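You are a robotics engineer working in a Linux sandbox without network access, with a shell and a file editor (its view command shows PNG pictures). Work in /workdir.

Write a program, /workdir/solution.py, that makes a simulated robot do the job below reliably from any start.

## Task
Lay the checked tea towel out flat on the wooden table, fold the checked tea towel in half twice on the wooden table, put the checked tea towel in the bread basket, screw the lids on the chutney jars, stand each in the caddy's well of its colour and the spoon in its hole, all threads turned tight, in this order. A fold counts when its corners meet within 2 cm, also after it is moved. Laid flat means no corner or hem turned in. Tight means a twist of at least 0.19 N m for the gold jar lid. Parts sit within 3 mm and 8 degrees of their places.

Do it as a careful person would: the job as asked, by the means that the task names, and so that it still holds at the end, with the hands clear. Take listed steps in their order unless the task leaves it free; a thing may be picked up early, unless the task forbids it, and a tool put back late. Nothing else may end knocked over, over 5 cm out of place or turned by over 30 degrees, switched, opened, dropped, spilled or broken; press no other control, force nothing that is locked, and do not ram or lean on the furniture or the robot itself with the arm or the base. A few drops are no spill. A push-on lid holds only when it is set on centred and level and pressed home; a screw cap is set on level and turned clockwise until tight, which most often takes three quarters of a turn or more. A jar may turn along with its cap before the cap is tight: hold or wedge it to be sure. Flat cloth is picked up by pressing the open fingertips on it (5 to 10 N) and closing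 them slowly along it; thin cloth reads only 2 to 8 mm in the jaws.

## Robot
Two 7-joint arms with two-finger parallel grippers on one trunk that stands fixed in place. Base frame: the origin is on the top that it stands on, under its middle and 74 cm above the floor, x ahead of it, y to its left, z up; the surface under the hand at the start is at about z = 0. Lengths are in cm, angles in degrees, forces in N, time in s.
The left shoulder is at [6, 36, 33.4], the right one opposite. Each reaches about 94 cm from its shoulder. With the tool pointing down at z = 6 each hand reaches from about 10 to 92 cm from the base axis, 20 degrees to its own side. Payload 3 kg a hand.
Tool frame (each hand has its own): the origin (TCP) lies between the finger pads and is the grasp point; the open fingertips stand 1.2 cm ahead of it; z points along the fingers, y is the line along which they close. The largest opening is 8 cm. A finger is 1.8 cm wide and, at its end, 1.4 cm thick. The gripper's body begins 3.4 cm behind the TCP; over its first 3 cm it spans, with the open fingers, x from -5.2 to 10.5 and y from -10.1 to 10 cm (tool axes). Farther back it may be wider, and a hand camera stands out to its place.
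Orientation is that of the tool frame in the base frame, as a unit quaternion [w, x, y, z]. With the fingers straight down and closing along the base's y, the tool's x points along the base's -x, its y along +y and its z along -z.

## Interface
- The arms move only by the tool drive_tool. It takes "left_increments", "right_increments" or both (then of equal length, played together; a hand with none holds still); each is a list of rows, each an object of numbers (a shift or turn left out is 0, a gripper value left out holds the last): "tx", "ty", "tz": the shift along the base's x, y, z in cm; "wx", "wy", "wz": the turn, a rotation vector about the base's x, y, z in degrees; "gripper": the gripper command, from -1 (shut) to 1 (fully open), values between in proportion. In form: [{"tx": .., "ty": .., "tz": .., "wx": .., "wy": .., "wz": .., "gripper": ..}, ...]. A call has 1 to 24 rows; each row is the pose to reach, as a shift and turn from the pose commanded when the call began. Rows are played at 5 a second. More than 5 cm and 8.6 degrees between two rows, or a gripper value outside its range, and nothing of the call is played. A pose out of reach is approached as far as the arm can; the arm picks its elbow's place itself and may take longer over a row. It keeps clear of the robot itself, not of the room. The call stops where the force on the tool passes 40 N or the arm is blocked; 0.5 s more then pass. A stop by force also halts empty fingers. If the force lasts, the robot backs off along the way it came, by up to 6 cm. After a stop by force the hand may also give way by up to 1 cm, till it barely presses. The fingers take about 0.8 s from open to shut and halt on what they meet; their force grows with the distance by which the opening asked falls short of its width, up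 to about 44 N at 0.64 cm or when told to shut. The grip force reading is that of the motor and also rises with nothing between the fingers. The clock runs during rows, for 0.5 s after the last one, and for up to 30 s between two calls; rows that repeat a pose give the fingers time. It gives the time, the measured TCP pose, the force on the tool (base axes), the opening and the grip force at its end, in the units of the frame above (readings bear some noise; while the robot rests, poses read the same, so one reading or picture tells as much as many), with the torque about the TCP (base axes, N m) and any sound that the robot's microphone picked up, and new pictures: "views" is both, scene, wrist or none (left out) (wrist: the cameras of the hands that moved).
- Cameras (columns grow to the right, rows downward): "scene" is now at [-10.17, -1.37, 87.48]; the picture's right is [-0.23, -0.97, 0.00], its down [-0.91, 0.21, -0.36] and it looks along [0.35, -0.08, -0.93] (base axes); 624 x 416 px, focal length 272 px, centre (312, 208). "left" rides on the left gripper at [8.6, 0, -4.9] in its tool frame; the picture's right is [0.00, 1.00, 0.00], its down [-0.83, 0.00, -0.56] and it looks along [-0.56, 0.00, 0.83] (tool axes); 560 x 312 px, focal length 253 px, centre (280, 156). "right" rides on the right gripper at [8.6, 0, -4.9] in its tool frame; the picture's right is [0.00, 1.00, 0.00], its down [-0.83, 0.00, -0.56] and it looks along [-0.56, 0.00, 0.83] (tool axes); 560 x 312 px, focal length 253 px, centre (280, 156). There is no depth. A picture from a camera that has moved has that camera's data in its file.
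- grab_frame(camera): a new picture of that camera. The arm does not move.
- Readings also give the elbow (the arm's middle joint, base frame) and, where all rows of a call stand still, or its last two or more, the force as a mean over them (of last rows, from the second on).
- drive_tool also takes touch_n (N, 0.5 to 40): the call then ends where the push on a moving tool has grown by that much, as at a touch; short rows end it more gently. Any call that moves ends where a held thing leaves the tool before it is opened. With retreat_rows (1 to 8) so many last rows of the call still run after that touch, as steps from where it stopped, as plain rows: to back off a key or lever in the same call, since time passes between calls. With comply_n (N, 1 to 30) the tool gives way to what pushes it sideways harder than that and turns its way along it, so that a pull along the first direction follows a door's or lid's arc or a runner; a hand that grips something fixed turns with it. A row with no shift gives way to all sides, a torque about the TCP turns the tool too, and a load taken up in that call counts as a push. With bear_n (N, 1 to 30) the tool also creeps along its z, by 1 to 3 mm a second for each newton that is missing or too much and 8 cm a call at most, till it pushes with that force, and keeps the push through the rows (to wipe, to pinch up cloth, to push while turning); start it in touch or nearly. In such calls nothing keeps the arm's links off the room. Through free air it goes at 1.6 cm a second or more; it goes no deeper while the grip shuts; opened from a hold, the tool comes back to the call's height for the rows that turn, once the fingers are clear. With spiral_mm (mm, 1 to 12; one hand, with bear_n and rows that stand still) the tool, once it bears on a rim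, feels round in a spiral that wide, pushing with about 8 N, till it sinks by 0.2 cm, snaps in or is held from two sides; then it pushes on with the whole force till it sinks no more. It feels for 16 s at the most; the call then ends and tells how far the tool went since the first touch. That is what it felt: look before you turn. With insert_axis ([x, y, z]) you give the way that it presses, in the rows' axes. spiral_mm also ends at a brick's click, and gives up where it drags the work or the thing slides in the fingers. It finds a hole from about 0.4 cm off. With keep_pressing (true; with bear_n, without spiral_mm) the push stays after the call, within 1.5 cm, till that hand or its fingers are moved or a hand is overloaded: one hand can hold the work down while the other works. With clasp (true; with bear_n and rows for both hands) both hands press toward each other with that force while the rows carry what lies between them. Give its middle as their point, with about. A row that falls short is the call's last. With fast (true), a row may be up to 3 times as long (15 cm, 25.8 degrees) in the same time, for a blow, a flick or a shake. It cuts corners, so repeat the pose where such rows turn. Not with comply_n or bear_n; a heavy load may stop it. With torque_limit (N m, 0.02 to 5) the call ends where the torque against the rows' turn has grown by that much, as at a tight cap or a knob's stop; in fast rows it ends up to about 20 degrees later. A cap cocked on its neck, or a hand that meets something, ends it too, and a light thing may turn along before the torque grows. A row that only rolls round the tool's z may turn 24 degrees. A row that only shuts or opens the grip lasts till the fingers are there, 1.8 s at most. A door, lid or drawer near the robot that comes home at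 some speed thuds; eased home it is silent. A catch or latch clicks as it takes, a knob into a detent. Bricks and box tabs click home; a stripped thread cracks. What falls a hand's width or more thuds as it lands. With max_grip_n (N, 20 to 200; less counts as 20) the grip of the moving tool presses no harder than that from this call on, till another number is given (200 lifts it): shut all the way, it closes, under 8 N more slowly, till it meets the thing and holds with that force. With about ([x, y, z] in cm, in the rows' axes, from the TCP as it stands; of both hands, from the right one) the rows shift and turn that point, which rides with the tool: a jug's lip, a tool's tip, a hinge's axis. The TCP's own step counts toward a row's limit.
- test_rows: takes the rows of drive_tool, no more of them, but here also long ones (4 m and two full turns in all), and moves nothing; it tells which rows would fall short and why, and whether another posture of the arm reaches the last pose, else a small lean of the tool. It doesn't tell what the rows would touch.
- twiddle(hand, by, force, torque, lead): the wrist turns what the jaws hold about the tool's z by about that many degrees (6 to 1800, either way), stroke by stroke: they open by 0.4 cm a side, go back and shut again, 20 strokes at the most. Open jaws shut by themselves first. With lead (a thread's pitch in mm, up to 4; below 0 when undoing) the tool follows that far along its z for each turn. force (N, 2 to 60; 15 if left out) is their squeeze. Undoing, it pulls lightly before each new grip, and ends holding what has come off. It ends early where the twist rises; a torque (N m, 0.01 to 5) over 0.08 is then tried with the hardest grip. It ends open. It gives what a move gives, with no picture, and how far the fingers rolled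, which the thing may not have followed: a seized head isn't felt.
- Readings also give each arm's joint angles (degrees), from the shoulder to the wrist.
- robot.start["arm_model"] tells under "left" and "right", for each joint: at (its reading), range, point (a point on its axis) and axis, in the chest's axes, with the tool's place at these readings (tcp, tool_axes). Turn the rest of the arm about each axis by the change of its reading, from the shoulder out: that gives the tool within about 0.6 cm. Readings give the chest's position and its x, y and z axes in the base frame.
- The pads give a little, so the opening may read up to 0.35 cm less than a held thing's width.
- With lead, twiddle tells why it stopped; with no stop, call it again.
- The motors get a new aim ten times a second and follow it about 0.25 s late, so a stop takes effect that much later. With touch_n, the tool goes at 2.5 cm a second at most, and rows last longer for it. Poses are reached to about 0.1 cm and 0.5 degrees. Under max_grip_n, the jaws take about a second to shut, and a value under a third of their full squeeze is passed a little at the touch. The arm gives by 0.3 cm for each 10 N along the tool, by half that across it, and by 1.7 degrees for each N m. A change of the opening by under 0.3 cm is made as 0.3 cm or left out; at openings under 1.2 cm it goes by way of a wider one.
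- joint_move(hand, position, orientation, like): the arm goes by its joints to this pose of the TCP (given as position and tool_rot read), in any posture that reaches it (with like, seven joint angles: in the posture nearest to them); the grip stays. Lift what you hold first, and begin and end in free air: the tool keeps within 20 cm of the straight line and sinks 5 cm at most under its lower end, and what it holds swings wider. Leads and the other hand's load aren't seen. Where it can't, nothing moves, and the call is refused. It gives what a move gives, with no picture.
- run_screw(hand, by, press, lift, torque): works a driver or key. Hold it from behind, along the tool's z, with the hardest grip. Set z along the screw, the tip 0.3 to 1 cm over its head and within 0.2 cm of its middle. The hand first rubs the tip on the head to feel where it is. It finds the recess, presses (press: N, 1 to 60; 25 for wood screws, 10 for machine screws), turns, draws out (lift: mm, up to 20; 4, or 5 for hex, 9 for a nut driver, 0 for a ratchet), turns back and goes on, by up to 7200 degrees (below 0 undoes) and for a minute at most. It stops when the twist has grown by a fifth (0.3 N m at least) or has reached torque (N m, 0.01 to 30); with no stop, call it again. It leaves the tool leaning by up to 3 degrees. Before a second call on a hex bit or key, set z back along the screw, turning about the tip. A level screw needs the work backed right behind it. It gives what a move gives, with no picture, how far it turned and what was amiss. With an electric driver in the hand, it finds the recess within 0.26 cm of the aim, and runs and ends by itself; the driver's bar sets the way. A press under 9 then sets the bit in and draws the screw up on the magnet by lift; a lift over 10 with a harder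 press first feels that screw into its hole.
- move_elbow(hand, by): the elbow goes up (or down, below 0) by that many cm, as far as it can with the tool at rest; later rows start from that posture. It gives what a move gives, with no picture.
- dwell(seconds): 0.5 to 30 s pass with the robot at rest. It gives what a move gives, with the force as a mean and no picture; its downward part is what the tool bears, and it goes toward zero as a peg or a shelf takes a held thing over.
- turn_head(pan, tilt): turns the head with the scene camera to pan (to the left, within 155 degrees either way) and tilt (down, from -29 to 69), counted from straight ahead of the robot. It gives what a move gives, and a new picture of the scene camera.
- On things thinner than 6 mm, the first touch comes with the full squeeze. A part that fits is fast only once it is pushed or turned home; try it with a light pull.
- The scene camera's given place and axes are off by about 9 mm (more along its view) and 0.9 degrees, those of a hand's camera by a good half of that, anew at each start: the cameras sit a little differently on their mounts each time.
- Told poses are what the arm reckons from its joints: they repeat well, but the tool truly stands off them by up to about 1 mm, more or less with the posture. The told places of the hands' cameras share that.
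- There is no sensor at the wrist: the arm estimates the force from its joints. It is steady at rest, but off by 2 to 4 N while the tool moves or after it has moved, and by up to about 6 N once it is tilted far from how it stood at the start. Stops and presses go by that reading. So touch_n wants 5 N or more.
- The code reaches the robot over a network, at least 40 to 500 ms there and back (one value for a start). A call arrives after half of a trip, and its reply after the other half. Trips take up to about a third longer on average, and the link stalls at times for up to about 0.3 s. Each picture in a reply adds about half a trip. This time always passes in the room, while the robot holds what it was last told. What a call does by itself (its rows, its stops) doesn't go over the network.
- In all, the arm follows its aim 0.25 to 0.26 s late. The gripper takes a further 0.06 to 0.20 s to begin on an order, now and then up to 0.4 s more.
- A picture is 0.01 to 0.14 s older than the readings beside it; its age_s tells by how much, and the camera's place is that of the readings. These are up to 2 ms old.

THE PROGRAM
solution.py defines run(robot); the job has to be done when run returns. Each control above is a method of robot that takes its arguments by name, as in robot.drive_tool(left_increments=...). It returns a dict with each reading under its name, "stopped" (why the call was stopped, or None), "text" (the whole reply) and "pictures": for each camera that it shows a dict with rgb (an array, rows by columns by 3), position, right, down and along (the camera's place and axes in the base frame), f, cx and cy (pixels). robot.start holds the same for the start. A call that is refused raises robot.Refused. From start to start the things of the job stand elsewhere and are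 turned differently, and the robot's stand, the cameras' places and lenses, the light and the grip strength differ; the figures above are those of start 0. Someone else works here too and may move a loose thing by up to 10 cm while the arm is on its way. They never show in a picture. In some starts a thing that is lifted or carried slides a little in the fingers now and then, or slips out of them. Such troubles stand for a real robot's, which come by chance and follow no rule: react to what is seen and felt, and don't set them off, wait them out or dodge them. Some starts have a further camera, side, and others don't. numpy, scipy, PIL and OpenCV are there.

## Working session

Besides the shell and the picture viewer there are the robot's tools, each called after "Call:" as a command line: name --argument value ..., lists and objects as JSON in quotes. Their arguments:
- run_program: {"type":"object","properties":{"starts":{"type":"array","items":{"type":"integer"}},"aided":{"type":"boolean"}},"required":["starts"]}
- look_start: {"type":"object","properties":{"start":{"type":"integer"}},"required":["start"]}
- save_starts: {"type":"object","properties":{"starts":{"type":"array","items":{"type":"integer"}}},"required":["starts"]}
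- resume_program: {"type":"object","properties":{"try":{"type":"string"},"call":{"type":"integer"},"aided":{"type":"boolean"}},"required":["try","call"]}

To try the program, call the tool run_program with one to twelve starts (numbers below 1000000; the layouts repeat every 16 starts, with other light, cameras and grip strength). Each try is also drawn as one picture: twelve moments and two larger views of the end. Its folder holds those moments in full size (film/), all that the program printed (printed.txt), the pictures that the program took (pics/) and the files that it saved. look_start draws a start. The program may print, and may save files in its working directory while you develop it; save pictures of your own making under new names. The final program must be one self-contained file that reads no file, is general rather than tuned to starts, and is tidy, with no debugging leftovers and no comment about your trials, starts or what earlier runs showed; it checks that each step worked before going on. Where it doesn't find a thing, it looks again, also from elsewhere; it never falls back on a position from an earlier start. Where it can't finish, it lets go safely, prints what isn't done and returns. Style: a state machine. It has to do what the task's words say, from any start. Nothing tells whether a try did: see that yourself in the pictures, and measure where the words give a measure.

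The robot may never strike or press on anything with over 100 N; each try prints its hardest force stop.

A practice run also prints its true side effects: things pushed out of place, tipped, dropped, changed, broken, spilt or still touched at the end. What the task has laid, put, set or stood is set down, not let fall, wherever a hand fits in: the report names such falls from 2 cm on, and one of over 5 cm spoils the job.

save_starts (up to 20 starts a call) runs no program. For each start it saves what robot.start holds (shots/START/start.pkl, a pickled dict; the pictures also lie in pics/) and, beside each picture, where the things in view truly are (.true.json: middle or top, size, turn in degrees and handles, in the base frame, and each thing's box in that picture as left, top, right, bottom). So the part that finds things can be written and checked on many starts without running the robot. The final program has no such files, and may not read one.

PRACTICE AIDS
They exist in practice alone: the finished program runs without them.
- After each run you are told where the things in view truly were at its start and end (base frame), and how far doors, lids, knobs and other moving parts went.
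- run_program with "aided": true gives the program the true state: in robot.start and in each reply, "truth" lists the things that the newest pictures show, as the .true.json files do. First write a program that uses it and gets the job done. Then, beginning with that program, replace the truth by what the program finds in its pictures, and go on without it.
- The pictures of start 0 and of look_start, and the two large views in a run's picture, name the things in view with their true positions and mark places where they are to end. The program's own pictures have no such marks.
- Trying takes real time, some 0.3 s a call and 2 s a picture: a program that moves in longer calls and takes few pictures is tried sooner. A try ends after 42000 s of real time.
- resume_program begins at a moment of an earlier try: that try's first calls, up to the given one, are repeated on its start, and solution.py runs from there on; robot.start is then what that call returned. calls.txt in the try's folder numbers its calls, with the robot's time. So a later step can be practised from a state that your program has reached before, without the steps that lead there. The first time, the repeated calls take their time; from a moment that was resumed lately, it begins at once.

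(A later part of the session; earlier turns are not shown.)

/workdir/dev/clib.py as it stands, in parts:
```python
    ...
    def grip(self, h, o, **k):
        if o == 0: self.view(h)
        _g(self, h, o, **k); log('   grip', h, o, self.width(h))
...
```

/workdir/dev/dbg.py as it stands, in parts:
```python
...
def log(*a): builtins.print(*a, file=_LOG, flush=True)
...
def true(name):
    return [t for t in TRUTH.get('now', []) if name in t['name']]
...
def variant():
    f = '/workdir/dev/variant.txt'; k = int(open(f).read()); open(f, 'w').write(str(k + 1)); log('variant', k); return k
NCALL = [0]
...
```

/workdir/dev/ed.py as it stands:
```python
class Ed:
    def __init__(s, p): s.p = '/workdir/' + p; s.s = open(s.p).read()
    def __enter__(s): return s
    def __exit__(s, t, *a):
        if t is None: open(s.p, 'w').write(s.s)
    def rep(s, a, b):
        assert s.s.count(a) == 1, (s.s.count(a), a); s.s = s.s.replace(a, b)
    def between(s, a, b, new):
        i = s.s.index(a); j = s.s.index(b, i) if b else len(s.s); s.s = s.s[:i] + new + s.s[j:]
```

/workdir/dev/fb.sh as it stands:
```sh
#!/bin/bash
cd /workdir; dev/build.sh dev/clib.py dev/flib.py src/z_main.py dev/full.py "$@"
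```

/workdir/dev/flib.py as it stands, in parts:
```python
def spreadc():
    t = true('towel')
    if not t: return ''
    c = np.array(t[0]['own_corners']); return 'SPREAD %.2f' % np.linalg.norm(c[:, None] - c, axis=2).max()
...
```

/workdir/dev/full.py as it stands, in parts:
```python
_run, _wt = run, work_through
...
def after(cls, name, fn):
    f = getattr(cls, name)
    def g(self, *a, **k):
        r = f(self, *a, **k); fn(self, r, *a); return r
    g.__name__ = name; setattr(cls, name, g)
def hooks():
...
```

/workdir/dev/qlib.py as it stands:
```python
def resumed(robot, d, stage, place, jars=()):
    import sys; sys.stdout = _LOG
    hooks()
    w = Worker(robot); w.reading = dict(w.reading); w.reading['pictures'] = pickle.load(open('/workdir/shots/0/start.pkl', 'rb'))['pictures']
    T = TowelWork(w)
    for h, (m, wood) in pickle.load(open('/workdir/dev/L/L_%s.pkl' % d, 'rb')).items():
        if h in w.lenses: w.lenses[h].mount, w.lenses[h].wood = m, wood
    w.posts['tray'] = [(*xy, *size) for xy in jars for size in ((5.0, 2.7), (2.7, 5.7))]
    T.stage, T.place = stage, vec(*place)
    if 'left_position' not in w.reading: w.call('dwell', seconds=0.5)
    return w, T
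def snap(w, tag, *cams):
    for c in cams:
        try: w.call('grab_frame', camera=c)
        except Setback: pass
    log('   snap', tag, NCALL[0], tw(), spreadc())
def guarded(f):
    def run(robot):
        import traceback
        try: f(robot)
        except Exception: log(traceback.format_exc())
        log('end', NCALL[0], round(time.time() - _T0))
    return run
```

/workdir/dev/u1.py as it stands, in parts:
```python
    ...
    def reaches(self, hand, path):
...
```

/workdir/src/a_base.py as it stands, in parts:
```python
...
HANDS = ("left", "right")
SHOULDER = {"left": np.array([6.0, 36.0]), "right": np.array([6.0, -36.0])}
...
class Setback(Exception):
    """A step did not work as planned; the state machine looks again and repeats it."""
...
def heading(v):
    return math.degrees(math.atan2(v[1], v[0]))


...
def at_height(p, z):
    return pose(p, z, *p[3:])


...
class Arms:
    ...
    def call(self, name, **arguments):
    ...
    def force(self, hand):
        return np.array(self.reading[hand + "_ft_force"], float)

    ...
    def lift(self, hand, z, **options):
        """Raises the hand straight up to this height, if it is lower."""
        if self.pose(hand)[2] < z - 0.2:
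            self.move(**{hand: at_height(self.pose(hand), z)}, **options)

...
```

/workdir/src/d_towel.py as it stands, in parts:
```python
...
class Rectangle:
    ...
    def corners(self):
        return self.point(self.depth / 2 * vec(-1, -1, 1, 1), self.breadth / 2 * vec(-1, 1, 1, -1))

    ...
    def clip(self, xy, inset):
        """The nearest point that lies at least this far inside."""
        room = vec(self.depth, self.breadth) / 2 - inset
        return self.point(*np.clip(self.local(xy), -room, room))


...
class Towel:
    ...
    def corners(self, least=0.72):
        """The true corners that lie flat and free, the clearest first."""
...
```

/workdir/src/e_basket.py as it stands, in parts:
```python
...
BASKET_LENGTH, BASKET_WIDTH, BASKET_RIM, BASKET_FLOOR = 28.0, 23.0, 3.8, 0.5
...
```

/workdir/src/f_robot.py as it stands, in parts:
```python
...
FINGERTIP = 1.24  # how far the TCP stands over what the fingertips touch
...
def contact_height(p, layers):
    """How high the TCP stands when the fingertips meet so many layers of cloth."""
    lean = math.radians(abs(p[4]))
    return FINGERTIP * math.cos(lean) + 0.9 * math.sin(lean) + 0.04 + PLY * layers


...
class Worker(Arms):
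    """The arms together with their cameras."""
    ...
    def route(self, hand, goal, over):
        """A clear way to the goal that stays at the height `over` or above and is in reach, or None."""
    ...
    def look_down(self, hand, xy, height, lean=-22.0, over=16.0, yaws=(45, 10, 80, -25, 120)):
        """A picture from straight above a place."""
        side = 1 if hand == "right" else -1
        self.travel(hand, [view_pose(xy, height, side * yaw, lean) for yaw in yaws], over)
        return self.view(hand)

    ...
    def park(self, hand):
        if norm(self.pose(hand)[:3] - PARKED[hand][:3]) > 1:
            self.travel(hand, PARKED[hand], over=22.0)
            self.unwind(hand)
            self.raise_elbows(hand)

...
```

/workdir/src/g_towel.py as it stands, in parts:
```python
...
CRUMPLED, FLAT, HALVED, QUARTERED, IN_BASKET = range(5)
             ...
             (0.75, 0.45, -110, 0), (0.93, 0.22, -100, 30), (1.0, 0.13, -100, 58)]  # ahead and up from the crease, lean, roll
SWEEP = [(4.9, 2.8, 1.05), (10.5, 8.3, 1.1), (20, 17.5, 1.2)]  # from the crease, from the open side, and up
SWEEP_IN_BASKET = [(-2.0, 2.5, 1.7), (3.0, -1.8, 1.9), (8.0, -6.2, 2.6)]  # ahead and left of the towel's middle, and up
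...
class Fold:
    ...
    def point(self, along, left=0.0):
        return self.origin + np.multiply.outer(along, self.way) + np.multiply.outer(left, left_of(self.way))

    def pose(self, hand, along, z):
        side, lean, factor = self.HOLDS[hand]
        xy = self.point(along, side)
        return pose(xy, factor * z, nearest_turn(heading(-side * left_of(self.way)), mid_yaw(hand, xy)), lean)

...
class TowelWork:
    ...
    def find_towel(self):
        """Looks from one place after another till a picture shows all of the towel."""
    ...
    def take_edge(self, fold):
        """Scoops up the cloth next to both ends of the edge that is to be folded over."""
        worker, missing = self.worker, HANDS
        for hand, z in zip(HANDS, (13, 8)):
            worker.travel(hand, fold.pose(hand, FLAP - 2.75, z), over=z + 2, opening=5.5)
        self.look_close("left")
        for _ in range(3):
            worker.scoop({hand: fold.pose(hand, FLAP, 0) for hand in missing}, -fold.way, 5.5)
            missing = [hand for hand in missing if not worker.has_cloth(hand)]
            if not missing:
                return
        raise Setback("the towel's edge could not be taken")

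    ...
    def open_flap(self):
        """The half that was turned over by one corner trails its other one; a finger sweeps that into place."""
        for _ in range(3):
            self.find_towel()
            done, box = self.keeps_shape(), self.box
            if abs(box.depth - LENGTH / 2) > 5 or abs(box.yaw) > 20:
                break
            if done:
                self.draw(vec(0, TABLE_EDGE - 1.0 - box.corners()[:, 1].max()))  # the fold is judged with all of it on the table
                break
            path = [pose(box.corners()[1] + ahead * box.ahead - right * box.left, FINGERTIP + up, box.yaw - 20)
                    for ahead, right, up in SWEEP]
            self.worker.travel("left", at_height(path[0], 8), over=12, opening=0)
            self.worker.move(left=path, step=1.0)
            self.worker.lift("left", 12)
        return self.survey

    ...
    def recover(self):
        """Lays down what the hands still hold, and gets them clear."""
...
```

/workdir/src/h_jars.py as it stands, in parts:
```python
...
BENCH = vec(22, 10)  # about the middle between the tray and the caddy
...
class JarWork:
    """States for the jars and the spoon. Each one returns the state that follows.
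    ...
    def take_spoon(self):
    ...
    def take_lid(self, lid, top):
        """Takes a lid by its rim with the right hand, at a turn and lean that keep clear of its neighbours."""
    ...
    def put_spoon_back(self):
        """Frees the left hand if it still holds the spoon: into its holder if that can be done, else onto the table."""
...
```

```bash
cd /workdir; cat > /tmp/e.py <<'EOF'
import sys; sys.path.insert(0,'dev')
from ed import Ed
with Ed('src/g_towel.py') as e:
    e.between('        hand = pose(box.centre, 0, heading(box.centre - SHOULDER["right"]), -22)','    def recover(self):','''        floor = BASKET_FLOOR - 0.3 * self.smoothed  # a low sweep drags the layers apart, so the first is high
        self.smoothed += 1
        for lean, turn in itertools.product((-20, -28), (0, -25, 25)):  # so near its shoulder the hand has to lean
            hand = pose(box.centre, 0, heading(box.centre - SHOULDER["right"]) + turn, lean)
            path = [pose(self.basket.clip(box.point(ahead, left), 3.4), floor + contact_height(hand, 0) + up, *hand[3:])
                    for ahead, left, up in SWEEP_IN_BASKET]
            approach = worker.route("right", at_height(path[0], 8), 8)
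            if approach is not None and worker.reaches("right", approach + path):
                with contextlib.suppress(OutOfReach):
                    worker.move(right=approach, opening=0)
                    worker.move(right=path, step=1.0)
                    worker.lift("right", 12)
                break
        return self.check_basket

''')
EOF
python3 /tmp/e.py
cat > dev/u3.py <<'EOF'
def cs(w, tag, cam='right'):
    w.call('grab_frame', camera=cam); t = true('towel')
    if t: log('  ', tag, t[0]['centre'], str(t[0]['own_corners']).replace(' ', ''), spreadc(), 'call', NCALL[0])
@guarded
def run(robot):
    if robot.dwell(seconds=0.5)['time_s'] < 480:
        w, T = resumed(robot, '208_start92', QUARTERED, (56, 45.5))
        SWEEP[:] = [[(4.9, 2.8, 1.05), (8.0, 5.8, 1.1), (12.5, 10.2, 1.7), (20, 17.5, 2.2)],
                    [(4.9, 2.8, 1.05), (10.5, 8.3, 1.1), (20, 17.5, 1.2)],
                    [(4.9, 2.8, 1.05), (10.5, 8.3, 1.2), (20, 17.5, 1.8)]][variant()]
        T.open_flap()
        return
    w, T = resumed(robot, '208_start99', CRUMPLED, (21, -58))
    _m = Worker.move
    def move(self, *a, **k):
        try: return _m(self, *a, **k)
        finally: log('   move', np.atleast_2d(k['right'])[-1], w.pose('right'), w.reading['right_joint angles'], self.force('right'))
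    Worker.move = move
    log(w.reading['right_joint angles'])
    state = T.check_basket
    while state: state = state()
EOF
echo 0 > dev/variant.txt; dev/fb.sh dev/qlib.py dev/u3.py
```

```text
(no output)
```

Call:
resume_program --try "208_start92" --call 232 --aided true

```text
start 92: the program ran to its end; ended at 492 s after 17 calls; force stops 0; side effects: none; picture: runs/212_start92/film.png
truly, at the start (base frame, cm): checked tea towel middle [22.6, -24.2, 1.8], its own corners [[19.6, -16.6, 0.1], [14.1, -22.2, 2.0], [29.0, -35.4, 0.3], [36.9, -20.6, 0.1]], 31% lying open; wooden table top [36.9, -26.2, 0.0], turned -90.0 degrees; bread basket top [22.8, -56.3, 0.5], turned -83.0 degrees; wooden caddy middle [22.7, 3.1, 1.2], turned -76.0 degrees; cilantro chutney jar middle [31.1, 17.5, 3.0], turned -90.0 degrees; tomato chutney jar middle [23.3, 17.5, 3.0], turned -90.0 degrees; chutney spoon middle [19.4, 14.3, 6.3], turned -90.0 degrees; gold jar lid middle [15.5, 17.5, 1.1], turned -90.0 degrees; gold jar lid middle [7.7, 17.5, 1.1], turned -90.0 degrees; leaflet middle [65.8, -21.2, 13.3], turned -92.0 degrees; bread basket middle [22.8, -56.3, 2.0], turned -83.0 degrees
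truly, at the end (base frame, cm): checked tea towel middle [56.4, 41.6, 0.4], its own corners [[65.4, 49.3, 0.3], [65.6, 49.2, 0.1], [66.3, 48.6, 0.8], [66.1, 48.6, 0.3]], 25% lying open; wooden table top [36.9, -26.2, 0.0], turned -90.0 degrees; bread basket top [22.8, -56.3, 0.5], turned -83.0 degrees; wooden caddy middle [22.7, 3.1, 1.2], turned -76.0 degrees; cilantro chutney jar middle [31.1, 17.5, 3.0], turned -90.0 degrees; tomato chutney jar middle [23.3, 17.5, 3.0], turned -90.0 degrees; chutney spoon middle [19.4, 14.3, 6.3], turned -90.0 degrees; gold jar lid middle [15.5, 17.5, 1.1], turned -90.0 degrees; gold jar lid middle [7.7, 17.5, 1.1], turned -90.0 degrees; bread basket middle [22.8, -56.3, 2.0], turned -83.0 degrees; narrow dish middle [19.4, 17.5, 1.3], turned -90.0 degrees
```

Call:
resume_program --try "208_start99" --call 282 --aided true

```text
start 99: the program ran to its end; ended at 524 s after 12 calls; force stops 0; side effects: none; picture: runs/213_start99/film.png
truly, at the start (base frame, cm): checked tea towel middle [22.6, -24.2, 1.8], its own corners [[19.6, -16.6, 0.1], [14.1, -22.2, 2.0], [29.0, -35.4, 0.3], [36.9, -20.6, 0.1]], 31% lying open; wooden table top [36.9, -26.2, 0.0], turned -90.0 degrees; bread basket top [21.6, -57.3, 0.5], turned -91.0 degrees; wooden caddy middle [20.5, 2.7, 1.2], turned -87.0 degrees; cilantro chutney jar middle [31.0, 18.0, 3.0], turned -86.0 degrees; tomato chutney jar middle [23.2, 17.5, 3.0], turned -86.0 degrees; chutney spoon middle [19.5, 14.1, 6.3], turned -86.0 degrees; gold jar lid middle [15.4, 17.0, 1.1], turned -86.0 degrees; gold jar lid middle [7.7, 16.5, 1.1], turned -86.0 degrees; leaflet middle [65.6, -25.3, 13.3], turned -88.0 degrees; bread basket middle [21.6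, -57.3, 2.0], turned -91.0 degrees
truly, at the end (base frame, cm): checked tea towel middle [22.5, -58.1, 0.9], its own corners [[30.8, -49.5, 0.8], [30.7, -49.4, 0.6], [30.8, -49.6, 1.4], [31.3, -50.0, 0.8]], 26% lying open; wooden table top [36.9, -26.2, 0.0], turned -90.0 degrees; bread basket top [21.6, -57.3, 0.5], turned -91.0 degrees; wooden caddy middle [20.5, 2.7, 1.2], turned -87.0 degrees; cilantro chutney jar middle [31.0, 18.0, 3.0], turned -86.0 degrees; tomato chutney jar middle [23.2, 17.5, 3.0], turned -86.0 degrees; chutney spoon middle [19.5, 14.1, 6.3], turned -86.0 degrees; gold jar lid middle [15.4, 17.0, 1.1], turned -86.0 degrees; gold jar lid middle [7.7, 16.5, 1.1], turned -86.0 degrees; bread basket middle [21.6, -57.3, 2.0], turned -91.0 degrees
```

```bash
cd /workdir; cut -c1-220 runs/213_start99/log.txt | grep move; cat > /tmp/e.py <<'EOF'
import sys; sys.path.insert(0,'dev')
from ed import Ed
with Ed('src/g_towel.py') as e:
    e.rep('''SWEEP = [(4.9, 2.8, 1.05), (10.5, 8.3, 1.1), (20, 17.5, 1.2)]  # from the crease, from the open side, and up''',
          '''SWEEP = [(4.9, 2.8, 0), (8.0, 5.8, 0.05), (12.5, 10.2, 0.65), (20, 17.5, 1.15)]  # from the crease, from the open side, rise''')
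    e.rep('''        for _ in range(3):
            self.find_towel()
''','''        for share in (1.0, 0.4, 0.1):  # a low sweep may drag the towel along, so the first one rises most
            self.find_towel()
''')
    e.rep('''            path = [pose(box.corners()[1] + ahead * box.ahead - right * box.left, FINGERTIP + up, box.yaw - 20)
                    for ahead, right, up in SWEEP]''','''            path = [pose(box.corners()[1] + ahead * box.ahead - right * box.left, FINGERTIP + 1.05 + share * rise, box.yaw - 20)
                    for ahead, right, rise in SWEEP]''')
EOF
python3 /tmp/e.py
cat > dev/u1.py <<'EOF'
@guarded
def run(robot):
    import sys; sys.stdout = _LOG
    hooks()
    w = Worker(robot); J = JarWork(w)
    after(JarWork, 'take_lid', lambda J, r, *a: log('  took', J.taken_at, w.reading['right_joint angles'], 'call', NCALL[0]))
    _wt(J, J.get_ready, J.get_ready, 4)
    log(J.caddy.centre)
    if J.caddy.centre[0] < 21.5:
        _wt(J, J.choose_step, J.choose_step, 40); return
    J.take_spoon()
    lid, top = min(J.lids, key=lambda l: l[0][0]); J.take_lid(lid, top); w.grip('right', 6.8)
    try: w.lift('right', 16)
    except Setback as e: log('lift', e)
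    log('at', w.pose('right'))
    try: w.look_down('right', BENCH, 36, -26.0); log('escaped')
    except Setback as e: log('trapped', e)
    def fail(*a): raise Setback('test')
    J.lower_spoon = fail
    after(Worker, 'feel_down', lambda w, r, *a: log('felt', r, w.pose('left')))
    J.put_spoon_back()
    for h in HANDS: w.park(h)
EOF
dev/fb.sh dev/qlib.py dev/u1.py
```

```text
   move [ 28.95 -51.05  33.83  45.   -26.     0.  ] [ 28.92 -51.05  33.8   45.12 -26.27  -0.24] [-13.2, -45.3, -3.4, 157.4, -25.4, 82.3, -53.7] [ 1.3  0.5 -0.3]
   move [ 19.88 -56.17   8.   -54.11 -20.     0.  ] [ 19.85 -56.15   8.03 -54.04 -20.     0.15] [-36.5, -5.0, -20.0, 170.1, -4.2, 34.6, 1.7] [ 1.7 -1.6 -0.8]
   move [ 30.94 -63.47   4.61 -54.11 -20.     0.  ] [ 31.   -63.51   4.66 -53.89 -19.99   0.18] [-33.2, 16.9, -13.6, 146.5, 10.5, 37.4, -2.5] [1.8 0.4 1.3]
   move [ 31.   -63.51  12.   -53.89 -19.99   0.18] [ 30.98 -63.51  12.04 -53.98 -19.83   0.11] [-31.8, 4.1, -16.4, 147.8, 4.2, 48.1, 2.3] [3.3 0.5 1.1]
   move [ 25.45 -53.3   33.83  45.   -26.     0.  ] [ 25.46 -53.27  33.8   44.83 -26.18  -0.09] [-16.0, -51.2, -6.6, 160.7, -28.9, 83.5, -57.7] [ 1.4 -0.9 -0.6]
```

Call:
run_program --starts '[99,92]' --aided true

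```text
start 99: the program ran to its end; ended at 373 s after 272 calls; force stops 0; side effects: none; picture: runs/214_start99/film.png
truly, at the start (base frame, cm): checked tea towel middle [22.6, -24.2, 1.8], its own corners [[19.6, -16.6, 0.1], [14.1, -22.2, 2.0], [29.0, -35.4, 0.3], [36.9, -20.6, 0.1]], 31% lying open; wooden table top [36.9, -26.2, 0.0], turned -90.0 degrees; bread basket top [21.6, -57.3, 0.5], turned -91.0 degrees; wooden caddy middle [20.5, 2.7, 1.2], turned -87.0 degrees; cilantro chutney jar middle [31.0, 18.0, 3.0], turned -86.0 degrees; tomato chutney jar middle [23.2, 17.5, 3.0], turned -86.0 degrees; chutney spoon middle [19.5, 14.1, 6.3], turned -86.0 degrees; gold jar lid middle [15.4, 17.0, 1.1], turned -86.0 degrees; gold jar lid middle [7.7, 16.5, 1.1], turned -86.0 degrees; leaflet middle [65.6, -25.3, 13.3], turned -88.0 degrees; bread basket middle [21.6, -57.3, 2.0], turned -91.0 degrees
truly, at the end (base frame, cm): checked tea towel middle [22.6, -24.2, 1.8], its own corners [[19.6, -16.6, 0.1], [14.1, -22.2, 2.0], [29.0, -35.4, 0.3], [36.9, -20.6, 0.1]], 31% lying open; wooden table top [36.9, -26.2, 0.0], turned -90.0 degrees; bread basket top [21.6, -57.3, 0.5], turned -91.0 degrees; wooden caddy middle [20.5, 2.7, 1.2], turned -87.0 degrees; cilantro chutney jar middle [16.8, 2.4, 3.2], turned 53.0 degrees; tomato chutney jar middle [24.2, 3.0, 3.2], turned 52.0 degrees; chutney spoon middle [20.7, -0.2, 6.5], turned -81.0 degrees; gold jar lid middle [16.8, 2.4, 5.5], turned 132.0 degrees; gold jar lid middle [24.2, 3.0, 5.5], turned 54.0 degrees; narrow dish middle [19.3, 17.5, 1.3], turned -86.0 degrees; bread basket middle [21.6, -57.3, 2.0], turned -91.0 degrees; leaflet middle [65.6, -25.3, 13.3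], turned -88.0 degrees

start 92: the program ran to its end; ended at 170 s after 109 calls; force stops 0; side effects: none; picture: runs/214_start92/film.png
truly, at the start (base frame, cm): checked tea towel middle [22.6, -24.2, 1.8], its own corners [[19.6, -16.6, 0.1], [14.1, -22.2, 2.0], [29.0, -35.4, 0.3], [36.9, -20.6, 0.1]], 31% lying open; wooden table top [36.9, -26.2, 0.0], turned -90.0 degrees; bread basket top [22.8, -56.3, 0.5], turned -83.0 degrees; wooden caddy middle [22.7, 3.1, 1.2], turned -76.0 degrees; cilantro chutney jar middle [31.1, 17.5, 3.0], turned -90.0 degrees; tomato chutney jar middle [23.3, 17.5, 3.0], turned -90.0 degrees; chutney spoon middle [19.4, 14.3, 6.3], turned -90.0 degrees; gold jar lid middle [15.5, 17.5, 1.1], turned -90.0 degrees; gold jar lid middle [7.7, 17.5, 1.1], turned -90.0 degrees; leaflet middle [65.8, -21.2, 13.3], turned -92.0 degrees; bread basket middle [22.8, -56.3, 2.0], turned -83.0 degrees
truly, at the end (base frame, cm): checked tea towel middle [22.6, -24.2, 1.8], its own corners [[19.6, -16.6, 0.1], [14.1, -22.2, 2.0], [29.0, -35.4, 0.3], [36.9, -20.6, 0.1]], 31% lying open; wooden table top [36.9, -26.2, 0.0], turned -90.0 degrees; bread basket top [22.8, -56.3, 0.5], turned -83.0 degrees; wooden caddy middle [22.7, 3.1, 1.2], turned -76.0 degrees; cilantro chutney jar middle [31.1, 17.5, 3.0], turned -90.0 degrees; tomato chutney jar middle [23.3, 17.5, 3.0], turned -90.0 degrees; chutney spoon middle [51.9, 29.9, 0.4], turned 70.0 degrees; gold jar lid middle [15.5, 17.5, 1.1], turned -90.0 degrees; gold jar lid middle [7.8, 17.5, 1.1], turned -90.0 degrees; bread basket middle [22.8, -56.3, 2.0], turned -83.0 degrees
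```

```bash
cd /workdir; cut -c1-200 runs/214_start99/log.txt; echo; cut -c1-200 runs/214_start92/log.txt; cat dev/turn.py; cat dev/tidy.sh
```

```text
get_ready green 0.0 call 0
[20.52  2.58]
take_spoon green 61.2 call 58
   grip left 0.74
    noreach r [ 38. -52.  30.  30.  -0.   0.] -> [ 26.  14.  28.  45. -26.   0.] [-31, -32, 5, 155, 3, 58, -59] row 2, 3 (row 2: the arm would meet the other arm; short by 0.3 cm and 0.0 degrees; no c
    noreach r [ 38. -52.  30.  30.  -0.   0.] -> [ 26.  14.  28.  45. -26.   0.] [-31, -32, 5, 155, 3, 58, -59] row 5, 6, 7 (row 5: the arm would meet the other arm; short by 0.9 cm and 3.0 degrees; n
cap_jar green 96.4 call 88
   grip right 5.3
  took [15.55 17.04  2.34 14.91 12.16  0.03] [50.0, 36.3, 27.7, 124.9, -62.2, 29.8, 114.2] call 98
screw_lid green 121.5 call 107
    noreach r [ 31.  18.   8. 137.   0.   0.] -> [ 26.  14.  28.  45. -26.   0.] [51, 31, 14, 117, -12, 33, -64] row 3, 4 (row 3: the arm would meet the other arm; short by 4.0 cm and 28.0 degrees; no
cap_jar red 185.0 call 141
    noreach r [25.  6. 18. 80.  0.  0.] -> [  8.  17.   2. 113.   0.   0.] [-24, 64, 92, 138, -70, 72, 32] row 1 (row 1: the arm would meet the other arm; short by 0.4 cm and 1.0 degrees; another post
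    noreach r [25.  6. 18. 80.  0.  0.] -> [  8.  17.   2. 103.   0.   0.] [-24, 64, 92, 138, -70, 72, 32] row 1 (row 1: the arm would meet the other arm; short by 0.4 cm and 0.0 degrees; another post
   grip right 5.34
  took [ 7.67 16.65  2.17 93.49  0.26  0.4 ] [44.7, 40.6, 38.5, 125.9, -51.6, 30.6, 29.7] call 154
screw_lid red 209.9 call 163
    noreach r [ 23.  17.   8. 144.  -0.   0.] -> [ 26.  14.  28.  45. -26.   0.] [58, 27, 13, 124, -12, 31, -64] row 4, 5 (row 4: the arm would meet the other arm; short by 3.7 cm and 31.0 degrees; no
stand_jar red 273.8 call 197
   grip right 5.42
stand_jar green 306.1 call 221
   grip right 5.38
stand_spoon green 334.9 call 241
check_result green 368.3 call 266
end 272 516

get_ready green 0.0 call 0
[22.67  3.01]
take_spoon green 75.0 call 58
   grip left 0.78
   grip right 5.33
  took [  7.6   17.68   2.19 123.28   0.15   0.21] [42.6, 43.4, 41.4, 123.5, -54.3, 33.8, 1.1] call 88
at [  7.6   17.64  16.   123.28   0.1    0.05]
    noreach r [  8.  18.  16. 123.   0.   0.] -> [ 26.  14.  28.  45. -26.   0.] [27, 27, 61, 128, -35, 44, -11] row 2, 3, 4 (row 2: the arm would meet the other arm; short by 6.3 cm and 23.0 degrees;
escaped
felt 1.5 [ 50.    30.01   1.5  -19.83  32.58  -0.09]
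end 109 170
import sys,glob,pickle,numpy as np
for d in sorted(glob.glob('/workdir/runs/%s_*'%sys.argv[1])):
    try: A=pickle.load(open(d+'/truth.pkl','rb'))
    except Exception: continue
    out=[]
    for col in ('cilantro','tomato'):
        seq=[]
        for t,T in A:
            j=[x for x in T if col in x['name']]; L=[x for x in T if 'gold' in x['name']]
            if not j or not L: continue
            j=j[0]; l=min(L,key=lambda x:np.linalg.norm(np.array(x['centre'][:2])-j['centre'][:2]))
            if np.linalg.norm(np.array(l['centre'][:2])-j['centre'][:2])<.3 and l['centre'][2]-j['centre'][2]<2.75: seq.append(l['yaw']-j['yaw'])
        if seq: out.append('%s %d (first %d last %d)'%(col[:4],(seq[0]-seq[-1])%360,seq[0],seq[-1]))
    print(d.split('_')[-1],*out)
#!/bin/bash
cd /workdir; cat src/[a-z]_*.py > solution.py; python3 -m pyflakes solution.py; grep -n -E "\blog\(|\bsee\(|open\(" solution.py | grep -v -E "np.log|wipe_open"; wc -l solution.py; md5sum solution.py
```

```bash
cd /workdir; dev/tidy.sh; python3 dev/lint.py; awk 'length>130' solution.py | cut -c1-60; cp -r src old/src_215
```

```text
2373 solution.py
cbcd1128190c85d6839c69fdd14e3602  solution.py
unused ['run']
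caddy_in unused ['places'] undefined []
self attrs undefined set()
long []
['"""A map of part of the table; rows run along y and columns along x."""', 'runs on from the towel\'s middle to a corner; it breaks where one layer ends on another."""', 'ell the worst patch of the rectangle shows one regular weave that runs along its sides."""', 'ches next to these corners, given for each hand. A hand that misses tries again, wider."""', 'nds=2.0)  # from rest, a brisk start leaves the hem behind, so that it is not turned under', 'THREAD_DEPTH = 0.23  # a lid sinks at least this far as it runs down its thread', '"""Undoes a lid that would not run down, lifts it off and sets it on anew."""']
python3.13: No module named pyflakes
```

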